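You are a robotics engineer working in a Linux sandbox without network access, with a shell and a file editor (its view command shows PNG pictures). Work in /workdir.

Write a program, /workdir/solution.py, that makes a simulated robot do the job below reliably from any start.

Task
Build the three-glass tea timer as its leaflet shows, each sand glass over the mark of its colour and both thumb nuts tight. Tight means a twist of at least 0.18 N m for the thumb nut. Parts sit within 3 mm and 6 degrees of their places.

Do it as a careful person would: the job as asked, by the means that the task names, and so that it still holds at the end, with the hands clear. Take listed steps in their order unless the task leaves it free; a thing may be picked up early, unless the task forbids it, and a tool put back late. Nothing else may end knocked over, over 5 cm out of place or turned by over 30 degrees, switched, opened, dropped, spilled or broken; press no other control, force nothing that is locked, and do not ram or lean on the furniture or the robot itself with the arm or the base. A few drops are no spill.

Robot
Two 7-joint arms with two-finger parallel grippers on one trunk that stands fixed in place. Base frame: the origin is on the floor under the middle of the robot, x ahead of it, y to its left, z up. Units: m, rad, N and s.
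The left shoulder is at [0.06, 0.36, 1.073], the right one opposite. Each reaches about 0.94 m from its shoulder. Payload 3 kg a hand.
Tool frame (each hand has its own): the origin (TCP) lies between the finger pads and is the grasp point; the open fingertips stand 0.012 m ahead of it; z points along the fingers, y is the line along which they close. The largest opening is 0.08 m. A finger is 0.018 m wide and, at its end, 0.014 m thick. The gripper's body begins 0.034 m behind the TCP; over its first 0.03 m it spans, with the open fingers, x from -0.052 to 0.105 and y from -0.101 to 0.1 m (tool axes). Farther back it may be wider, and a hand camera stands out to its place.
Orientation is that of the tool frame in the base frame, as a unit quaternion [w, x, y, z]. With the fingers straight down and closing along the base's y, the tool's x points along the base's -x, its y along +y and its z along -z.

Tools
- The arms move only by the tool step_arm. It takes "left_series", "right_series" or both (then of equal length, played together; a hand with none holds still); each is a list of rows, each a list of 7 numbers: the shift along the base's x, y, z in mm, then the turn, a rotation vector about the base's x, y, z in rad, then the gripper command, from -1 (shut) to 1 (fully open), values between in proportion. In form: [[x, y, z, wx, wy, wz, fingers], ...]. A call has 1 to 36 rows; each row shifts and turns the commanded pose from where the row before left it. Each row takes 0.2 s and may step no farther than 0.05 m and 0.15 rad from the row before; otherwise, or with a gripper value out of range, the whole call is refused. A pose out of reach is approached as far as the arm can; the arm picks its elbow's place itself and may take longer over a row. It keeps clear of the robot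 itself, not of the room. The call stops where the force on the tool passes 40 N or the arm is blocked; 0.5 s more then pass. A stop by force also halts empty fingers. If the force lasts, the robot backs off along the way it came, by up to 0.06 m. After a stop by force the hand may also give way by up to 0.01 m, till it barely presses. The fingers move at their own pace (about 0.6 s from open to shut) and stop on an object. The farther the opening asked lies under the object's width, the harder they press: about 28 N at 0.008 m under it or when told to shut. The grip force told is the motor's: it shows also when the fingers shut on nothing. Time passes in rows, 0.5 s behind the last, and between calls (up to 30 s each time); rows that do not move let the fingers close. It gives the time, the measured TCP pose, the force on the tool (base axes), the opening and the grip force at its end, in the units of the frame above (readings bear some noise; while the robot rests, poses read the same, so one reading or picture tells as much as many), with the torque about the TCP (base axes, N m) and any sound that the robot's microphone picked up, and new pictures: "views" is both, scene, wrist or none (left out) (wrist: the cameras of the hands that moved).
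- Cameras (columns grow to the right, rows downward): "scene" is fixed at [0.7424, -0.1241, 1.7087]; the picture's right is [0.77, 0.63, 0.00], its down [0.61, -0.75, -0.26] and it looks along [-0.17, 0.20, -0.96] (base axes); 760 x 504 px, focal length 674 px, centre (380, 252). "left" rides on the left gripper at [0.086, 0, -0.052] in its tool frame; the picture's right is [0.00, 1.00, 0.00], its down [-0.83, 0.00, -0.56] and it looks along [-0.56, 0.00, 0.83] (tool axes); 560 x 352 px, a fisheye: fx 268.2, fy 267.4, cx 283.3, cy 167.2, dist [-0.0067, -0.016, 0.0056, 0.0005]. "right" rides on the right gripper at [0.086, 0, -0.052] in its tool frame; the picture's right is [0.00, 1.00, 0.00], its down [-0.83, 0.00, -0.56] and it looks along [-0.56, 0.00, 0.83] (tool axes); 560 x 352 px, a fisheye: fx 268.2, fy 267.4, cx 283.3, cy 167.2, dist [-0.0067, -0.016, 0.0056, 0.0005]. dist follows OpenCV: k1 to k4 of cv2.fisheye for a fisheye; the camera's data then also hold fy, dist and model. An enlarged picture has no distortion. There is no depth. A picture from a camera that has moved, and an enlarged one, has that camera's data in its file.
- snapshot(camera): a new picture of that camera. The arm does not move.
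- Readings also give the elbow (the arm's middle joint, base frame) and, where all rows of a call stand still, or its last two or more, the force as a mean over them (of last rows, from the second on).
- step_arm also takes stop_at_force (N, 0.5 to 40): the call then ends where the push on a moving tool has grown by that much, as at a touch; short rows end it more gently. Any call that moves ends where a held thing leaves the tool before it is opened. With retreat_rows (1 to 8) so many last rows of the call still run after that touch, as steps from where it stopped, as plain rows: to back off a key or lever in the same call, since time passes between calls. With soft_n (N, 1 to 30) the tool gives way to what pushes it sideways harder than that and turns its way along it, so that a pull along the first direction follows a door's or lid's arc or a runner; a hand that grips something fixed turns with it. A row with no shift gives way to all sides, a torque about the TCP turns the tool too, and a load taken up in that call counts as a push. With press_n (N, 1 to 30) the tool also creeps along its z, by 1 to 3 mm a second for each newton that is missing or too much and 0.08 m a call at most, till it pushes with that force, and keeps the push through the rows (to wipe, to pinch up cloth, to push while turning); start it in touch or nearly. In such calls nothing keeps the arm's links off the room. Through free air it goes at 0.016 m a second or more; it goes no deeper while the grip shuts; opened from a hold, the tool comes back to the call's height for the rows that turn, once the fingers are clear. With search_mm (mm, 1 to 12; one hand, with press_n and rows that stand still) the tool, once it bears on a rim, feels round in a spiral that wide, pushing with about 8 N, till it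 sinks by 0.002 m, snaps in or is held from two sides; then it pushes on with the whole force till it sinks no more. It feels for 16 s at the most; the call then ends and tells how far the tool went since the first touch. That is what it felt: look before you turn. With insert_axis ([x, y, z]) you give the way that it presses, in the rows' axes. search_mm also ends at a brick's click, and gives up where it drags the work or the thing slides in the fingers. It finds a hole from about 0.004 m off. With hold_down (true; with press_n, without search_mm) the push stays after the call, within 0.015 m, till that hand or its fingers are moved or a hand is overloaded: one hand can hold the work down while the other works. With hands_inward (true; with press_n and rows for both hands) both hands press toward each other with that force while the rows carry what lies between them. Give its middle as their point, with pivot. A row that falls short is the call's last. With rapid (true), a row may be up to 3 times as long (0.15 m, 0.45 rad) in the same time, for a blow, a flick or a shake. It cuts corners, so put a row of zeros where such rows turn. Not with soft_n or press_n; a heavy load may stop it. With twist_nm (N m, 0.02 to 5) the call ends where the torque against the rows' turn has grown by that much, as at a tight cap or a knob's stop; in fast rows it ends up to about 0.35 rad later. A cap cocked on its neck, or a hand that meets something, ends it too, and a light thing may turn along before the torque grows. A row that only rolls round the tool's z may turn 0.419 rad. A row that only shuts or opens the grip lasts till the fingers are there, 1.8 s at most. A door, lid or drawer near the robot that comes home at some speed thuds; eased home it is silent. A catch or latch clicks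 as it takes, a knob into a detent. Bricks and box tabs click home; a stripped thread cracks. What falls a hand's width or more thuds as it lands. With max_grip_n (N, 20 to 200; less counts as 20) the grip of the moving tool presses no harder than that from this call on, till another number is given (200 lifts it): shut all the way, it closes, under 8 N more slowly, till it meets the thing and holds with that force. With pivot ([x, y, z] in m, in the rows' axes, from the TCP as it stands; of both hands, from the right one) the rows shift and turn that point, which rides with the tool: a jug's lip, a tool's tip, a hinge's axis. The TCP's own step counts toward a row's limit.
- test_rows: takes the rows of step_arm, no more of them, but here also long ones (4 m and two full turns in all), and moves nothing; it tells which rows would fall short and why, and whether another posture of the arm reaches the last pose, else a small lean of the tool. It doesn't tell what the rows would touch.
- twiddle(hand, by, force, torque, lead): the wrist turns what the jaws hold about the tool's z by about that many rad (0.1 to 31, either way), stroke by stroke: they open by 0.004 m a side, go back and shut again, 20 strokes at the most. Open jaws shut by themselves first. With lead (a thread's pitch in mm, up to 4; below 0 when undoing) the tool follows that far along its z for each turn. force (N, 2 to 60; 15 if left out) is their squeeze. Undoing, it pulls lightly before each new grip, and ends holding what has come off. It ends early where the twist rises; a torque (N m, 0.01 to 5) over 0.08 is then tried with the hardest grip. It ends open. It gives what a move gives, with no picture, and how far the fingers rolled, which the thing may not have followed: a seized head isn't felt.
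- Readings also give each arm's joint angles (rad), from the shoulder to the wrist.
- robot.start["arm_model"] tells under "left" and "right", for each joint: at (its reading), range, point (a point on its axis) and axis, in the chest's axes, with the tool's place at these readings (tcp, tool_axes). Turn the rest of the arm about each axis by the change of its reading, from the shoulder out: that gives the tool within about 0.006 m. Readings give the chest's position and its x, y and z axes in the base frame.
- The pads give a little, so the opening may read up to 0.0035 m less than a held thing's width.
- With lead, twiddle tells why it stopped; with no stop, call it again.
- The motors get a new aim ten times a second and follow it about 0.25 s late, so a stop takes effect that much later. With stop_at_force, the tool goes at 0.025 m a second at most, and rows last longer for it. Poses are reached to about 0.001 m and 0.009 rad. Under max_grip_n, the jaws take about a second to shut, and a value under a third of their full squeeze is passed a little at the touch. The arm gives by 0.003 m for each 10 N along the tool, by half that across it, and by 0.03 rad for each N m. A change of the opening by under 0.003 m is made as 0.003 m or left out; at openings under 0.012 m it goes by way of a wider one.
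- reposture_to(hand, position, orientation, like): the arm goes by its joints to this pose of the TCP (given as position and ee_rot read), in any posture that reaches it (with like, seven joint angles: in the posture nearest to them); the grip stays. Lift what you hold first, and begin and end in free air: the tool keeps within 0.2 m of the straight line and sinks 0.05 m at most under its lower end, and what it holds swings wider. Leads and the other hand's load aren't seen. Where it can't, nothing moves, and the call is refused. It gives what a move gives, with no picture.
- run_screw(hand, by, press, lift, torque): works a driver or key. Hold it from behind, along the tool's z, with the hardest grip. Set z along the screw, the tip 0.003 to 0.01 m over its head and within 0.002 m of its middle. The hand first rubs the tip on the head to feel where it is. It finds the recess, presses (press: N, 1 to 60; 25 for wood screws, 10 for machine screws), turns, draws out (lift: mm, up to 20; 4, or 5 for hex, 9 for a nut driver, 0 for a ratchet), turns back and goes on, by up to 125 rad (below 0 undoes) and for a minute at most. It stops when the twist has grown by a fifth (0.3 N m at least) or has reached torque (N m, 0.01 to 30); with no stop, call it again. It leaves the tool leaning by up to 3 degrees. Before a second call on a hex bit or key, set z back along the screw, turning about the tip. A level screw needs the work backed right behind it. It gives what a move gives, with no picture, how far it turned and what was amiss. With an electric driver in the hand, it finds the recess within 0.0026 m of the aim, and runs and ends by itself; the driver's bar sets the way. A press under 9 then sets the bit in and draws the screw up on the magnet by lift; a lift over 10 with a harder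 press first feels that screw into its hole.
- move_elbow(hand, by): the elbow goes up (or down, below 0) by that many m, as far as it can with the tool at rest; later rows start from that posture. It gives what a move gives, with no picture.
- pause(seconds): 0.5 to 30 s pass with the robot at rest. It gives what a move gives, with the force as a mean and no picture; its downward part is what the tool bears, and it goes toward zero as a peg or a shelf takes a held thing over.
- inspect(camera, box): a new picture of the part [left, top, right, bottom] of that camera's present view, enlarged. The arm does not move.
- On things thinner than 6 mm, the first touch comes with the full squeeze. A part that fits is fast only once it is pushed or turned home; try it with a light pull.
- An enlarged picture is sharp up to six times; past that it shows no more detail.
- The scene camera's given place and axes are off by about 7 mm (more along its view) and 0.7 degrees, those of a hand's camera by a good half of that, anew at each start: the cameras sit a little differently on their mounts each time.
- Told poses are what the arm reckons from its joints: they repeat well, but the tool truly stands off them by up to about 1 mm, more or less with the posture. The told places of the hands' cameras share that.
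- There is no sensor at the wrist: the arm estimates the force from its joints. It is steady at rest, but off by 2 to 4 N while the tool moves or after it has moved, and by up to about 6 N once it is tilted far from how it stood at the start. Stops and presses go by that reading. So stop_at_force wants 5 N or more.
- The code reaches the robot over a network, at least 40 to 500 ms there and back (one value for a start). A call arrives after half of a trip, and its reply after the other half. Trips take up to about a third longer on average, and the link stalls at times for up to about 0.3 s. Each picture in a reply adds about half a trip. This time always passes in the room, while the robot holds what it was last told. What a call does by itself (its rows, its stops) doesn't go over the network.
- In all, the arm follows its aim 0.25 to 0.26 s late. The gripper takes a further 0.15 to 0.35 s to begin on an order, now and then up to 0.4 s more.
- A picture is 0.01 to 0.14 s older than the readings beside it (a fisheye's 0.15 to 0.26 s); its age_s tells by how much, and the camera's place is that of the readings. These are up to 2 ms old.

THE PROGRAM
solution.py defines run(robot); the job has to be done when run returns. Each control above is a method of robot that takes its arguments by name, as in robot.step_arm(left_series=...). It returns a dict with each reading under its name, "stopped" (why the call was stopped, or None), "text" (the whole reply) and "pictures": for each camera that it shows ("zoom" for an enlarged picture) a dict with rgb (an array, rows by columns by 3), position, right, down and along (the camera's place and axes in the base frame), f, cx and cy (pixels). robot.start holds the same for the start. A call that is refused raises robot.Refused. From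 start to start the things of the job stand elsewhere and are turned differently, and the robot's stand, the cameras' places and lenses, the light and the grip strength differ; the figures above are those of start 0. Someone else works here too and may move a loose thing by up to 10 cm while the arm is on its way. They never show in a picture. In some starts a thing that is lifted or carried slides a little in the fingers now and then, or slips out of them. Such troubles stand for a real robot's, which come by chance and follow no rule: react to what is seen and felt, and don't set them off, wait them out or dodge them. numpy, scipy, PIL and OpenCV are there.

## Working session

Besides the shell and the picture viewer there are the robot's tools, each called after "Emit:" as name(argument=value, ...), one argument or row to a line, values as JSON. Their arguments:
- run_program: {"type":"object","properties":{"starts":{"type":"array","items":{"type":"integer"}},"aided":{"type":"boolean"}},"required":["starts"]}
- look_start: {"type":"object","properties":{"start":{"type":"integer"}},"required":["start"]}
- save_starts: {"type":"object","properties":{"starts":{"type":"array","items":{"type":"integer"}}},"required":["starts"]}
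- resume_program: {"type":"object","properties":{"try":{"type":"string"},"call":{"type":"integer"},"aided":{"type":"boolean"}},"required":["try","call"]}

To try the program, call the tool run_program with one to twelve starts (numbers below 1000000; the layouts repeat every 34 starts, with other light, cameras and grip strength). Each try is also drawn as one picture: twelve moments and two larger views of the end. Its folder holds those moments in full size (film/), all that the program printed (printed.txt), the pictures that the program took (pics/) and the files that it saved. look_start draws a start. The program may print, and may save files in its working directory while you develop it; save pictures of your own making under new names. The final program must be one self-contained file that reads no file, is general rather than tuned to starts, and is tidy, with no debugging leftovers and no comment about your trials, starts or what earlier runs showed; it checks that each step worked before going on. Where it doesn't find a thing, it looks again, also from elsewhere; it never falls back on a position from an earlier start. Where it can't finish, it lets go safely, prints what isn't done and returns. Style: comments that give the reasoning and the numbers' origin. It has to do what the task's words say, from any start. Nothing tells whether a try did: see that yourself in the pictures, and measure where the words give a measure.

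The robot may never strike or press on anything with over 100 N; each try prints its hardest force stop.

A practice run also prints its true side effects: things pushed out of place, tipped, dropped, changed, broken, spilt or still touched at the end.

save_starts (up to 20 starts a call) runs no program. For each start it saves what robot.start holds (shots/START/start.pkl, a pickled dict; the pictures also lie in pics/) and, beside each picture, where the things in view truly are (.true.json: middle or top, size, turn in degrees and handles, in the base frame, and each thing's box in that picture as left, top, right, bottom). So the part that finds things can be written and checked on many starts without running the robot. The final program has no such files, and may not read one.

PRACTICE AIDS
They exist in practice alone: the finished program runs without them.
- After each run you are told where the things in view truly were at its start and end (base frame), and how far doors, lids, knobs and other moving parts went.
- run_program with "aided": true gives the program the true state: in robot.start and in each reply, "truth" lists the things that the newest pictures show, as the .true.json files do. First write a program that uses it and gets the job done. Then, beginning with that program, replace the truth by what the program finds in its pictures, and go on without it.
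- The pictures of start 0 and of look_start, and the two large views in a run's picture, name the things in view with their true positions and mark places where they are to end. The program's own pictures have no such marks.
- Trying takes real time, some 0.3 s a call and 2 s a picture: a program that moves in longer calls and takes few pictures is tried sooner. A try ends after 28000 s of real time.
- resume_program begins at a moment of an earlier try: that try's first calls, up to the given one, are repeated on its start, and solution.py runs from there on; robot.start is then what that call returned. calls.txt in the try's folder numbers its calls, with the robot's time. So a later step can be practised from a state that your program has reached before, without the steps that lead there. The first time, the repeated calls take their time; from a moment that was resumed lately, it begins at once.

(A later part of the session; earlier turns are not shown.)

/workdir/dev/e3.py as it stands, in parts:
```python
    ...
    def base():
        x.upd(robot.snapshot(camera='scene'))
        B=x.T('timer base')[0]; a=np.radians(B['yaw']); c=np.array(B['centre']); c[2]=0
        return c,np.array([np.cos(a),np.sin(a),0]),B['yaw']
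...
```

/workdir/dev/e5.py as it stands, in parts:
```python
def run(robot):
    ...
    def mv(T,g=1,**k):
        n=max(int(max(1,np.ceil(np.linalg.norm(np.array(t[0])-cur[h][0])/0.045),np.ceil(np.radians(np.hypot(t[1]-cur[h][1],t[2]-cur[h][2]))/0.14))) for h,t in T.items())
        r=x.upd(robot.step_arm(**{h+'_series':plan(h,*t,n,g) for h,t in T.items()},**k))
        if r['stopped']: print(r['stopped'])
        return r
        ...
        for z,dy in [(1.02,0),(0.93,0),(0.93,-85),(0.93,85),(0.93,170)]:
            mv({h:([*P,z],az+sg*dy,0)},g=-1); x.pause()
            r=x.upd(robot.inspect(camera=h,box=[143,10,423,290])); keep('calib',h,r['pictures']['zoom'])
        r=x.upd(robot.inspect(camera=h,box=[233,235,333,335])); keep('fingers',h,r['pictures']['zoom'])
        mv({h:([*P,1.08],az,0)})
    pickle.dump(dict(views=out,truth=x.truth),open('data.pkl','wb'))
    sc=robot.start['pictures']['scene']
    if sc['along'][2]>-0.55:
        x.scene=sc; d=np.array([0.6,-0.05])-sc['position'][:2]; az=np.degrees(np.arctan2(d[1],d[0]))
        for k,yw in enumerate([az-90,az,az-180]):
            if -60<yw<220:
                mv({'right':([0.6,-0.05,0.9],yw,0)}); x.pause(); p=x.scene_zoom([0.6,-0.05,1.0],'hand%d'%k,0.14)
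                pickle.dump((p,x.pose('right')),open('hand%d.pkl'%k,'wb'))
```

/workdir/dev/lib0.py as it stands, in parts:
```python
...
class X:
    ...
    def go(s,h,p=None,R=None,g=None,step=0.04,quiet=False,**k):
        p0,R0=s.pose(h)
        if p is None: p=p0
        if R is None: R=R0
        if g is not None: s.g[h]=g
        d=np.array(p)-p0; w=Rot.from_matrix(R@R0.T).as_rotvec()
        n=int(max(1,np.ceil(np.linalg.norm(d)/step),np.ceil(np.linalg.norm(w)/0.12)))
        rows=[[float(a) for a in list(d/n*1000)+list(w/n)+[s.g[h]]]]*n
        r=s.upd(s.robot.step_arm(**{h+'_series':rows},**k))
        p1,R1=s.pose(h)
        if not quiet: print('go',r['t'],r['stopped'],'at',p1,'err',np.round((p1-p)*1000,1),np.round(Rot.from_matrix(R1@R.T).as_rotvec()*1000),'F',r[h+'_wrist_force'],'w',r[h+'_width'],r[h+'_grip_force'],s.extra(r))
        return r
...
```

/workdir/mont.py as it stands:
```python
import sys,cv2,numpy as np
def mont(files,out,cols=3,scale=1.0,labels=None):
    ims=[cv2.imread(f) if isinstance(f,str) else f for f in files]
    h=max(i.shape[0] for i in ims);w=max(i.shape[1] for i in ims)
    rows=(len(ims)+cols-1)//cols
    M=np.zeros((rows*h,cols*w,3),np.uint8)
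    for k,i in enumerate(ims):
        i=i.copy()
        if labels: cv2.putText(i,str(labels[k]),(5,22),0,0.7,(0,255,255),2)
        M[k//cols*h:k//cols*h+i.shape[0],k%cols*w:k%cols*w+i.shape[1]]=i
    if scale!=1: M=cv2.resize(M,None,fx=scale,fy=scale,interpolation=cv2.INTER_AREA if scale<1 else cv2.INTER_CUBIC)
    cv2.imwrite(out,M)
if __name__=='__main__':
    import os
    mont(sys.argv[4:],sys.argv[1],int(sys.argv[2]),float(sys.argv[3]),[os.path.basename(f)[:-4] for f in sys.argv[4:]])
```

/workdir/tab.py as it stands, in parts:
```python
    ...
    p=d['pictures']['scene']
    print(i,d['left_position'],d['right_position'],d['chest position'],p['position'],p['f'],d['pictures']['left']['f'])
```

View /workdir/tmp/a.png

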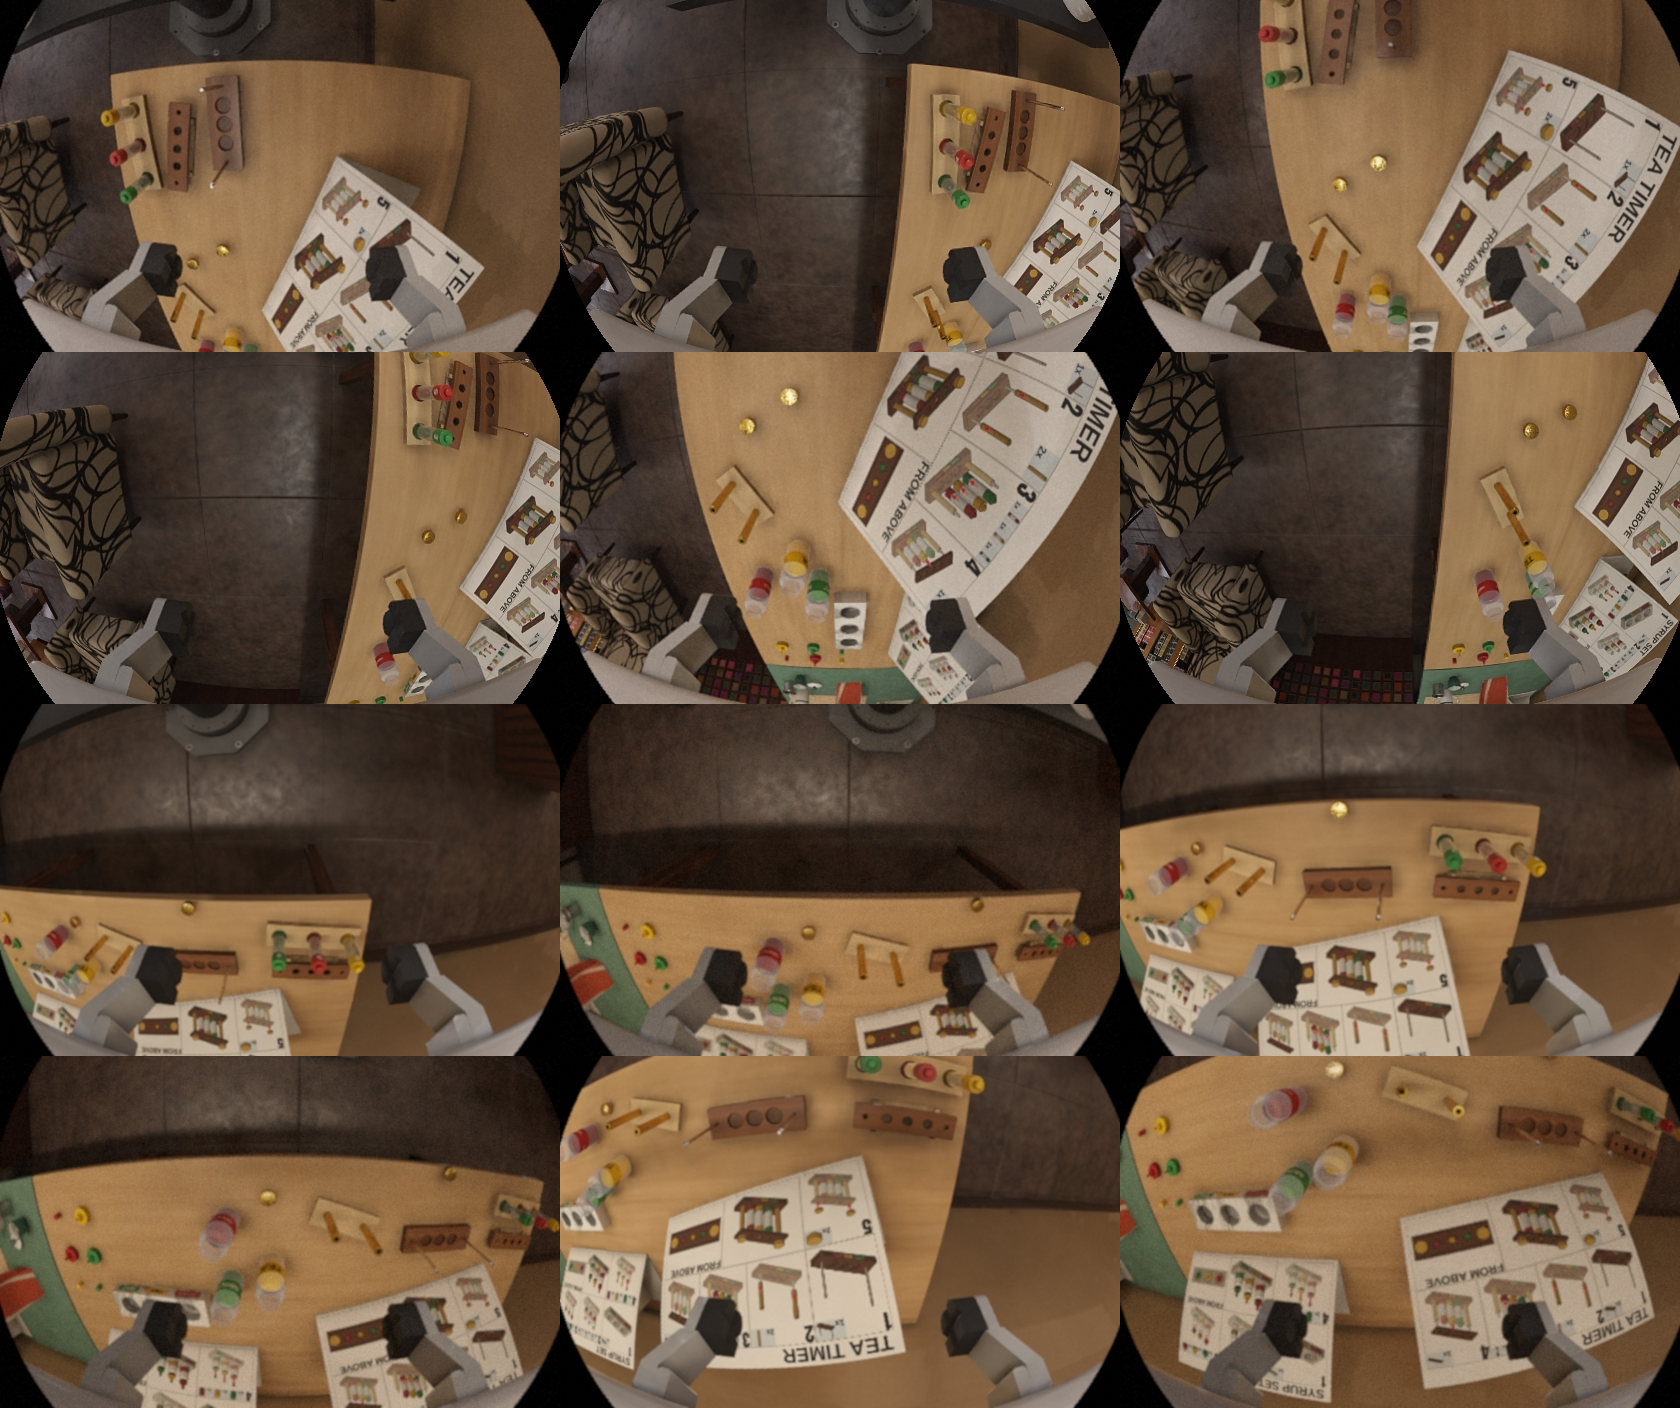

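View /workdir/tmp/b.png

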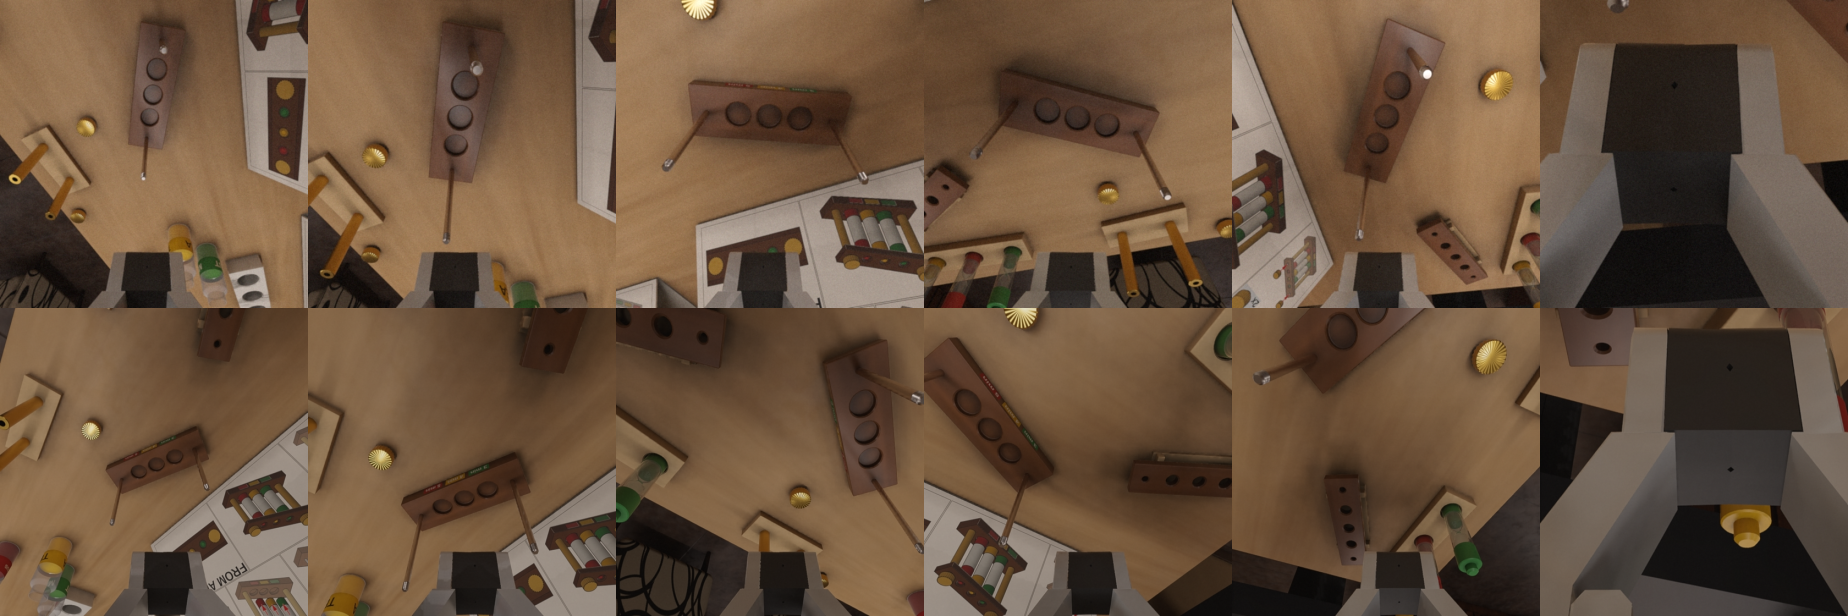

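```bash
cd /workdir; cat > dev/a_head.py <<'E'
"""Builds the three-glass tea timer: pillars, sand glasses, top bar, thumb nuts.

Only the hand cameras are used. A survey from above finds the parts roughly; each hand
then calibrates its camera on the timer's base. Every part is measured closely before it
is grasped, again in the fingers just before it is fitted, and once more after it is let
go. Hand poses are picked for reach and for clearance from everything that was seen.

Lengths are in m, angles in degrees unless a name says otherwise.
"""
import itertools
from dataclasses import dataclass, field, replace

import cv2
import numpy as np
from scipy.spatial.transform import Rotation

# ---------------------------------------------------------------------------- the kit
# Sizes measured on the parts in enlarged pictures. Heights count from a part's underside.
BASE_SIZE = (0.160, 0.054, 0.018)
ROD_X, ROD_R, ROD_TOP = 0.064, 0.003, 0.126
POCKET_X, POCKET_R, POCKET_FLOOR = 0.032, 0.0135, 0.011
PILLAR_R, PILLAR_H, BORE_R = 0.0075, 0.090, 0.0036
GLASS_R, GLASS_SHOULDER, GLASS_H = 0.012, 0.096, 0.105
BAR_SIZE = (0.160, 0.040, 0.010)
NUT_R, NUT_H = 0.0135, 0.016
NUT_PITCH_MM = 1.0
COLOURS = ("green", "yellow", "red")
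# How high its holder keeps a part off the table, and the holders' length, width and height.
HOLDER_LIFT = {"pillar": 0.012, "glass": 0.005, "bar": 0.016, "nut": 0.0, "base": 0.0}
HOLDER_SIZE = {"pillar": (0.12, 0.05, 0.012), "glass": (0.18, 0.05, 0.016), "bar": (0.11, 0.05, 0.016)}
PEG_TOP = 0.034
# The leaflet's face: width, and how far back and up its top edge lies from its foot.
LEAFLET = (0.42, 0.14, 0.265)

UP = np.array([0.0, 0.0, 1.0])


class Failed(Exception):
    """The job cannot be finished."""


def up(height):
    return UP * height


def turn_z(yaw):
    c, s = np.cos(np.radians(yaw)), np.sin(np.radians(yaw))
    return np.array([[c, -s, 0.0], [s, c, 0.0], [0.0, 0.0, 1.0]])


def unit(v):
    return v / np.linalg.norm(v, axis=-1, keepdims=True)


def heading(v):
    return np.degrees(np.arctan2(v[1], v[0]))


def wrap(angle, period=360.0):
    return (angle + period / 2) % period - period / 2


def flat_distance(a, b):
    return float(np.hypot(*(np.asarray(a)[:2] - np.asarray(b)[:2])))

E
cat > dev/b_arm.py <<'E'

# ---------------------------------------------------------------------------- the arms
@dataclass(frozen=True)
class Pose:
    """A hand pose. Yaw is the way that its camera looks; tilt swings the fingers from
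    straight down toward that way, about the line along which they close."""
    p: np.ndarray
    yaw: float = 0.0
    tilt: float = 0.0

    @property
    def R(self):
        c, s = np.cos(np.radians(self.tilt)), np.sin(np.radians(self.tilt))
        return turn_z(self.yaw) @ np.array([[-c, 0.0, s], [0.0, 1.0, 0.0], [-s, 0.0, -c]])

    def shifted(self, by):
        return replace(self, p=self.p + by)

    def at_height(self, z):
        return replace(self, p=np.array([self.p[0], self.p[1], z]))

    def toward(self, other, share):
        return Pose(self.p + share * (other.p - self.p), self.yaw + share * (other.yaw - self.yaw),
                    self.tilt + share * (other.tilt - self.tilt))

    def steps_to(self, other, length, angle):
        turn = abs(other.yaw - self.yaw) + abs(other.tilt - self.tilt)
        count = int(np.ceil(max(np.linalg.norm(other.p - self.p) / length, turn / angle, 1)))
        return [self.toward(other, (i + 1) / count) for i in range(count)]


# Link lengths, from robot.start["arm_model"]: shoulder to elbow, elbow to wrist, and the
# wrist's place behind and beside the tool's axis.
UPPER_ARM, FOREARM, WRIST_BACK, WRIST_SIDE = 0.3266, 0.3928, 0.207, 0.088
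FULL_STRETCH = 0.716     # 3 mm short of a straight arm
EASY_STRETCH = 0.68      # beyond this the elbow swings fast and the force reading gets poor
# The hand as boxes in tool axes (low corner, high corner): body, counterweight, camera, its strut.
HAND_BOXES = np.array([
    [[-0.033, -0.103, -0.150], [0.033, 0.103, -0.034]],
    [[-0.053, -0.020, -0.090], [-0.030, 0.020, -0.034]],
    [[0.065, -0.018, -0.080], [0.106, 0.018, -0.034]],
    [[0.030, -0.012, -0.110], [0.090, 0.012, -0.050]]])
FINGERTIP = 0.012
CAMERA_AT = np.array([0.086, 0.0, -0.052])


def box_distance(points, low, high):
    """Distance of points from a box, below zero inside it."""
    beyond = np.maximum(low - points, points - high)
    return np.linalg.norm(np.maximum(beyond, 0), axis=-1) + np.minimum(beyond.max(axis=-1), 0)


def segment_distance(points, a, b):
    share = np.clip((points - a) @ (b - a) / ((b - a) @ (b - a)), 0, 1)
    return np.linalg.norm(points - a - share[:, None] * (b - a), axis=1)


class Arm:
    """One arm: its moves, its readings, and a model of what it reaches and would touch."""

    def __init__(self, robot, name):
        self.robot, self.name = robot, name
        self.readings = dict(robot.start)
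        self.shoulder = np.add(robot.start["chest position"], robot.start["arm_model"][name]["point"][0])
        # The last joint turns 119 degrees one way from the arm's own direction and 209 the
        # other, mirrored between the arms; 14 are kept in hand.
        self.yaw_range = (-105.0, 195.0) if name == "right" else (-195.0, 105.0)
        self.fingers = 1.0
        self.aim = Pose(np.zeros(3))
        self.camera_error = np.zeros(6)
        self.calibrated = False
        self.take_measured_as_aim()

    def __getitem__(self, reading):
        return self.readings[f"{self.name}_{reading}"]

    @property
    def position(self):
        return np.array(self["position"], float)

    @property
    def orientation(self):
        return Rotation.from_quat(np.roll(self["ee_rot"], -1)).as_matrix()

    def take_measured_as_aim(self):
        R = self.orientation
        yaw = heading([R[1, 1], -R[0, 1]])
        self.aim = Pose(self.position, self.aim.yaw + wrap(yaw - self.aim.yaw),
                        np.degrees(np.arctan2(-R[2, 0], -R[2, 2])))
        self.aim_R = R

    def call(self, control, **arguments):
        reply = getattr(self.robot, control)(**arguments)
        self.readings.update(reply)
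        return reply

    def rows_through(self, poses):
        rows, p, R = [], self.aim.p, self.aim_R
        for pose in poses:
            turn = Rotation.from_matrix(pose.R @ R.T).as_rotvec()
            rows.append([float(v) for v in (*(1000 * (pose.p - p)), *turn, self.fingers)])
            p, R = pose.p, pose.R
        return rows

    def move(self, *goals, step=0.04, turn=7.5, **options):
        """Go through the goals in straight lines. Gives why it stopped early, or None."""
        poses, start = [], self.aim
        for goal in goals:
            poses += start.steps_to(goal, step, turn)
            start = goal
        for first in range(0, len(poses), 36):
            part = poses[first:first + 36]
            reply = self.call("step_arm", **{f"{self.name}_series": self.rows_through(part)}, **options)
            if reply["stopped"]:
                # Rows are relative, so the aim has to follow what the stop did to it: a touch
                # leaves it on the row's line, any other stop puts it where the tool is.
                path = [self.aim] + part
                near = int(np.argmin([np.linalg.norm(q.p - self.position) for q in path]))
                if "row's line" in reply["stopped"]:
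                    along = unit(path[max(near, 1)].p - path[max(near, 1) - 1].p + up(1e-9))
                    self.aim = path[near].shifted(along * (along @ (self.position - path[near].p)))
                    self.aim_R = self.aim.R
                else:
                    self.aim = path[near]
                    self.take_measured_as_aim()
                return reply["stopped"]
            self.aim, self.aim_R = part[-1], part[-1].R
        return None

    def set_opening(self, width, **options):
        self.fingers = float(np.clip(width / 0.04 - 1, -1, 1))
        self.call("step_arm", **{f"{self.name}_series": [[0.0] * 6 + [self.fingers]]}, **options)

    def holds(self, width):
        """The pads give by up to 3.5 mm, and a slipping grip reads next to no force."""
        return -0.0045 < self["width"] - width < 0.003 and self["grip_force"] > 8

    def yaws_for(self, p, yaw, period=360.0):
        """Those of yaw + k * period that the wrist can take at p."""
        own = heading(p - self.shoulder)
        options = own + wrap(yaw - own, period) + period * np.arange(-360 // period, 360 // period + 1)
        return [y for y in options if self.yaw_range[0] <= y - own <= self.yaw_range[1]]

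    def joints(self, pose):
        """Elbow and wrist for a pose, with the elbow up in the arm's upright plane."""
        axis = pose.R[:, 2]
        elbow = self.shoulder
        for _ in range(4):
            forearm = pose.p - WRIST_BACK * axis - elbow
            wrist = pose.p - WRIST_BACK * axis - WRIST_SIDE * unit(forearm - (forearm @ axis) * axis)
            span = min(np.linalg.norm(wrist - self.shoulder), UPPER_ARM + FOREARM - 1e-4)
            along = unit(wrist - self.shoulder)
            ahead = (span ** 2 + UPPER_ARM ** 2 - FOREARM ** 2) / (2 * span)
            rise = np.sqrt(max(UPPER_ARM ** 2 - ahead ** 2, 0.0))
            elbow = self.shoulder + ahead * along + rise * unit(UP - along[2] * along)
        return elbow, wrist

    def stretch(self, pose):
        return float(np.linalg.norm(self.joints(pose)[1] - self.shoulder))

    def reaches(self, pose):
        # Nearer than 0.28 m the elbow joint is at its other limit.
        return 0.28 < self.stretch(pose) < FULL_STRETCH

    def clearance(self, pose, opening, balls):
        """Least gap between hand and forearm and the balls (rows of x, y, z, radius)."""
        if not len(balls):
            return np.inf
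        elbow, wrist = self.joints(pose)
        points = balls[:, :3]
        local = (points - pose.p) @ pose.R
        mirrored = np.c_[local[:, 0], np.abs(local[:, 1]), local[:, 2]]
        half = opening / 2
        behind = pose.p - pose.R[:, 2] * 0.16
        gaps = [box_distance(local[None], HAND_BOXES[:, :1], HAND_BOXES[:, 1:]).min(axis=0),
                box_distance(mirrored, [-0.009, half, -0.01], [0.009, half + 0.014, FINGERTIP]),
                box_distance(mirrored, [-0.011, half + 0.008, -0.04], [0.011, half + 0.028, -0.012]),
                segment_distance(points, behind, behind - pose.R[:, 2] * 0.1) - 0.052,
                segment_distance(points, wrist, elbow) - 0.085]
        return float((np.min(gaps, axis=0) - balls[:, 3]).min())

    def lowest_point(self, pose):
        """Height of the lowest corner of the hand's body."""
        down = pose.R[2]
        return pose.p[2] + np.minimum(HAND_BOXES[:, 0] * down, HAND_BOXES[:, 1] * down).sum(axis=1).min()

E
cat > dev/truthlib.py <<'E'
import json,pickle,numpy as np
def merged(i):
    T={}
    for c in ['scene','left','right']:
        for t in json.load(open(f'/workdir/shots/{i}/pics/000_{c}.true.json'))['things']:
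            T[(t['name'],tuple(t['centre']))]=t
    return list(T.values())
E
python3 - <<'E'
import sys,pickle,numpy as np,cv2
sys.path.insert(0,'dev')
# leaflet geometry check: project assumed face onto scene pictures
from truthlib import merged
exec(open('dev/a_head.py').read())
from mont import mont
ims=[]
for s in [1,33,8,26]:
    L=[t for t in merged(s) if t['name']=='leaflet'][0]
    c=pickle.load(open(f'shots/{s}/start.pkl','rb'))['pictures']['scene']; im=c['rgb'][:,:,::-1].copy()
    R=turn_z(L['yaw']); P=[np.array([*L['centre'][:2],0.73])+R@np.array(q) for q in [(-.21,-.0965,0),(.21,-.0965,0),(.21,.0965-.04,.265),(-.21,.0965-.04,.265),(.21,.0965,0),(.21,.0965,.265)]]
    for q in P:
        d=q-c['position']; z=d@c['along']; cv2.circle(im,(int(c['cx']+c['f']*(d@c['right'])/z),int(c['cy']+c['f']*(d@c['down'])/z)),3,(255,0,255),-1)
    ims.append(im)
mont(ims,'tmp/a.png',2,0.8)
E
```

```text
(no output)
```

View /workdir/tmp/a.png

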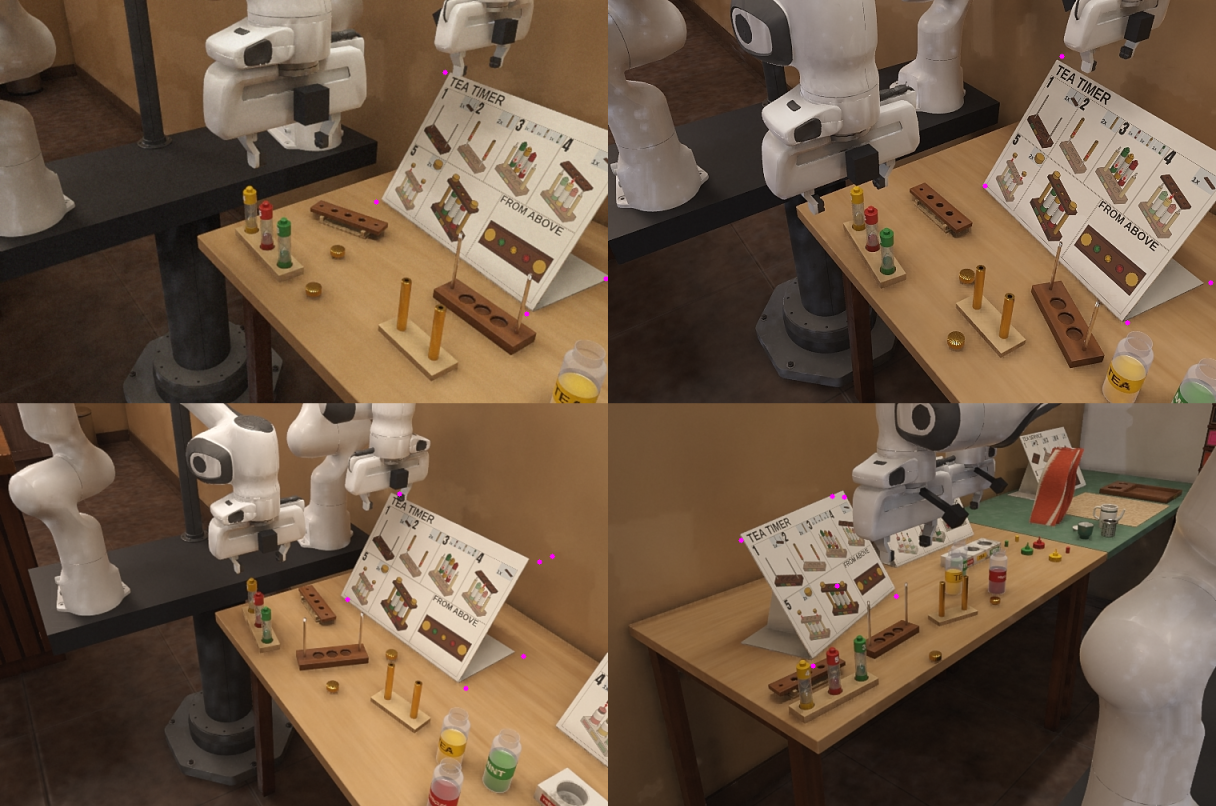

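```bash
cd /workdir; ls; ls dev runs; cat dev/a_head.py; cat dev/b_arm.py
```

```text
dev
last.sh
mont.py
pics
runs
shots
solution.py
start0
tab.py
tab2.py
tmp
dev:
a_head.py
b_arm.py
e1.py
e2.py
e3.py
e4.py
e5.py
lib0.py
truthlib.py

runs:
003_start1
004_start0
005_start0
006_start8
007_start8
008_start8
009_start8
010_start8
011_start1
011_start14
011_start16
011_start26
"""Builds the three-glass tea timer: pillars, sand glasses, top bar, thumb nuts.

Only the hand cameras are used. A survey from above finds the parts roughly; each hand
then calibrates its camera on the timer's base. Every part is measured closely before it
is grasped, again in the fingers just before it is fitted, and once more after it is let
go. Hand poses are picked for reach and for clearance from everything that was seen.

Lengths are in m, angles in degrees unless a name says otherwise.
"""
import itertools
from dataclasses import dataclass, field, replace

import cv2
import numpy as np
from scipy.spatial.transform import Rotation

# ---------------------------------------------------------------------------- the kit
# Sizes measured on the parts in enlarged pictures. Heights count from a part's underside.
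BASE_SIZE = (0.160, 0.054, 0.018)
ROD_X, ROD_R, ROD_TOP = 0.064, 0.003, 0.126
POCKET_X, POCKET_R, POCKET_FLOOR = 0.032, 0.0135, 0.011
PILLAR_R, PILLAR_H, BORE_R = 0.0075, 0.090, 0.0036
GLASS_R, GLASS_SHOULDER, GLASS_H = 0.012, 0.096, 0.105
BAR_SIZE = (0.160, 0.040, 0.010)
NUT_R, NUT_H = 0.0135, 0.016
NUT_PITCH_MM = 1.0
COLOURS = ("green", "yellow", "red")
# How high its holder keeps a part off the table, and the holders' length, width and height.
HOLDER_LIFT = {"pillar": 0.012, "glass": 0.005, "bar": 0.016, "nut": 0.0, "base": 0.0}
HOLDER_SIZE = {"pillar": (0.12, 0.05, 0.012), "glass": (0.18, 0.05, 0.016), "bar": (0.11, 0.05, 0.016)}
PEG_TOP = 0.034
# The leaflet's face: width, and how far back and up its top edge lies from its foot.
LEAFLET = (0.42, 0.14, 0.265)

UP = np.array([0.0, 0.0, 1.0])


class Failed(Exception):
    """The job cannot be finished."""


def up(height):
    return UP * height


def turn_z(yaw):
    c, s = np.cos(np.radians(yaw)), np.sin(np.radians(yaw))
    return np.array([[c, -s, 0.0], [s, c, 0.0], [0.0, 0.0, 1.0]])


def unit(v):
    return v / np.linalg.norm(v, axis=-1, keepdims=True)


def heading(v):
    return np.degrees(np.arctan2(v[1], v[0]))


def wrap(angle, period=360.0):
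    return (angle + period / 2) % period - period / 2


def flat_distance(a, b):
    return float(np.hypot(*(np.asarray(a)[:2] - np.asarray(b)[:2])))


# ---------------------------------------------------------------------------- the arms
@dataclass(frozen=True)
class Pose:
    """A hand pose. Yaw is the way that its camera looks; tilt swings the fingers from
    straight down toward that way, about the line along which they close."""
    p: np.ndarray
    yaw: float = 0.0
    tilt: float = 0.0

    @property
    def R(self):
        c, s = np.cos(np.radians(self.tilt)), np.sin(np.radians(self.tilt))
        return turn_z(self.yaw) @ np.array([[-c, 0.0, s], [0.0, 1.0, 0.0], [-s, 0.0, -c]])

    def shifted(self, by):
        return replace(self, p=self.p + by)

    def at_height(self, z):
        return replace(self, p=np.array([self.p[0], self.p[1], z]))

    def toward(self, other, share):
        return Pose(self.p + share * (other.p - self.p), self.yaw + share * (other.yaw - self.yaw),
                    self.tilt + share * (other.tilt - self.tilt))

    def steps_to(self, other, length, angle):
        turn = abs(other.yaw - self.yaw) + abs(other.tilt - self.tilt)
        count = int(np.ceil(max(np.linalg.norm(other.p - self.p) / length, turn / angle, 1)))
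        return [self.toward(other, (i + 1) / count) for i in range(count)]


# Link lengths, from robot.start["arm_model"]: shoulder to elbow, elbow to wrist, and the
# wrist's place behind and beside the tool's axis.
UPPER_ARM, FOREARM, WRIST_BACK, WRIST_SIDE = 0.3266, 0.3928, 0.207, 0.088
FULL_STRETCH = 0.716     # 3 mm short of a straight arm
EASY_STRETCH = 0.68      # beyond this the elbow swings fast and the force reading gets poor
# The hand as boxes in tool axes (low corner, high corner): body, counterweight, camera, its strut.
HAND_BOXES = np.array([
    [[-0.033, -0.103, -0.150], [0.033, 0.103, -0.034]],
    [[-0.053, -0.020, -0.090], [-0.030, 0.020, -0.034]],
    [[0.065, -0.018, -0.080], [0.106, 0.018, -0.034]],
    [[0.030, -0.012, -0.110], [0.090, 0.012, -0.050]]])
FINGERTIP = 0.012
CAMERA_AT = np.array([0.086, 0.0, -0.052])


def box_distance(points, low, high):
    """Distance of points from a box, below zero inside it."""
    beyond = np.maximum(low - points, points - high)
    return np.linalg.norm(np.maximum(beyond, 0), axis=-1) + np.minimum(beyond.max(axis=-1), 0)


def segment_distance(points, a, b):
    share = np.clip((points - a) @ (b - a) / ((b - a) @ (b - a)), 0, 1)
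    return np.linalg.norm(points - a - share[:, None] * (b - a), axis=1)


class Arm:
    """One arm: its moves, its readings, and a model of what it reaches and would touch."""

    def __init__(self, robot, name):
        self.robot, self.name = robot, name
        self.readings = dict(robot.start)
        self.shoulder = np.add(robot.start["chest position"], robot.start["arm_model"][name]["point"][0])
        # The last joint turns 119 degrees one way from the arm's own direction and 209 the
        # other, mirrored between the arms; 14 are kept in hand.
        self.yaw_range = (-105.0, 195.0) if name == "right" else (-195.0, 105.0)
        self.fingers = 1.0
        self.aim = Pose(np.zeros(3))
        self.camera_error = np.zeros(6)
        self.calibrated = False
        self.take_measured_as_aim()

    def __getitem__(self, reading):
        return self.readings[f"{self.name}_{reading}"]

    @property
    def position(self):
        return np.array(self["position"], float)

    @property
    def orientation(self):
        return Rotation.from_quat(np.roll(self["ee_rot"], -1)).as_matrix()

    def take_measured_as_aim(self):
        R = self.orientation
        yaw = heading([R[1, 1], -R[0, 1]])
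        self.aim = Pose(self.position, self.aim.yaw + wrap(yaw - self.aim.yaw),
                        np.degrees(np.arctan2(-R[2, 0], -R[2, 2])))
        self.aim_R = R

    def call(self, control, **arguments):
        reply = getattr(self.robot, control)(**arguments)
        self.readings.update(reply)
        return reply

    def rows_through(self, poses):
        rows, p, R = [], self.aim.p, self.aim_R
        for pose in poses:
            turn = Rotation.from_matrix(pose.R @ R.T).as_rotvec()
            rows.append([float(v) for v in (*(1000 * (pose.p - p)), *turn, self.fingers)])
            p, R = pose.p, pose.R
        return rows

    def move(self, *goals, step=0.04, turn=7.5, **options):
        """Go through the goals in straight lines. Gives why it stopped early, or None."""
        poses, start = [], self.aim
        for goal in goals:
            poses += start.steps_to(goal, step, turn)
            start = goal
        for first in range(0, len(poses), 36):
            part = poses[first:first + 36]
            reply = self.call("step_arm", **{f"{self.name}_series": self.rows_through(part)}, **options)
            if reply["stopped"]:
                # Rows are relative, so the aim has to follow what the stop did to it: a touch
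                # leaves it on the row's line, any other stop puts it where the tool is.
                path = [self.aim] + part
                near = int(np.argmin([np.linalg.norm(q.p - self.position) for q in path]))
                if "row's line" in reply["stopped"]:
                    along = unit(path[max(near, 1)].p - path[max(near, 1) - 1].p + up(1e-9))
                    self.aim = path[near].shifted(along * (along @ (self.position - path[near].p)))
                    self.aim_R = self.aim.R
                else:
                    self.aim = path[near]
                    self.take_measured_as_aim()
                return reply["stopped"]
            self.aim, self.aim_R = part[-1], part[-1].R
        return None

    def set_opening(self, width, **options):
        self.fingers = float(np.clip(width / 0.04 - 1, -1, 1))
        self.call("step_arm", **{f"{self.name}_series": [[0.0] * 6 + [self.fingers]]}, **options)

    def holds(self, width):
        """The pads give by up to 3.5 mm, and a slipping grip reads next to no force."""
        return -0.0045 < self["width"] - width < 0.003 and self["grip_force"] > 8

    def yaws_for(self, p, yaw, period=360.0):
        """Those of yaw + k * period that the wrist can take at p."""
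        own = heading(p - self.shoulder)
        options = own + wrap(yaw - own, period) + period * np.arange(-360 // period, 360 // period + 1)
        return [y for y in options if self.yaw_range[0] <= y - own <= self.yaw_range[1]]

    def joints(self, pose):
        """Elbow and wrist for a pose, with the elbow up in the arm's upright plane."""
        axis = pose.R[:, 2]
        elbow = self.shoulder
        for _ in range(4):
            forearm = pose.p - WRIST_BACK * axis - elbow
            wrist = pose.p - WRIST_BACK * axis - WRIST_SIDE * unit(forearm - (forearm @ axis) * axis)
            span = min(np.linalg.norm(wrist - self.shoulder), UPPER_ARM + FOREARM - 1e-4)
            along = unit(wrist - self.shoulder)
            ahead = (span ** 2 + UPPER_ARM ** 2 - FOREARM ** 2) / (2 * span)
            rise = np.sqrt(max(UPPER_ARM ** 2 - ahead ** 2, 0.0))
            elbow = self.shoulder + ahead * along + rise * unit(UP - along[2] * along)
        return elbow, wrist

    def stretch(self, pose):
        return float(np.linalg.norm(self.joints(pose)[1] - self.shoulder))

    def reaches(self, pose):
        # Nearer than 0.28 m the elbow joint is at its other limit.
        return 0.28 < self.stretch(pose) < FULL_STRETCH

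    def clearance(self, pose, opening, balls):
        """Least gap between hand and forearm and the balls (rows of x, y, z, radius)."""
        if not len(balls):
            return np.inf
        elbow, wrist = self.joints(pose)
        points = balls[:, :3]
        local = (points - pose.p) @ pose.R
        mirrored = np.c_[local[:, 0], np.abs(local[:, 1]), local[:, 2]]
        half = opening / 2
        behind = pose.p - pose.R[:, 2] * 0.16
        gaps = [box_distance(local[None], HAND_BOXES[:, :1], HAND_BOXES[:, 1:]).min(axis=0),
                box_distance(mirrored, [-0.009, half, -0.01], [0.009, half + 0.014, FINGERTIP]),
                box_distance(mirrored, [-0.011, half + 0.008, -0.04], [0.011, half + 0.028, -0.012]),
                segment_distance(points, behind, behind - pose.R[:, 2] * 0.1) - 0.052,
                segment_distance(points, wrist, elbow) - 0.085]
        return float((np.min(gaps, axis=0) - balls[:, 3]).min())

    def lowest_point(self, pose):
        """Height of the lowest corner of the hand's body."""
        down = pose.R[2]
        return pose.p[2] + np.minimum(HAND_BOXES[:, 0] * down, HAND_BOXES[:, 1] * down).sum(axis=1).min()
```

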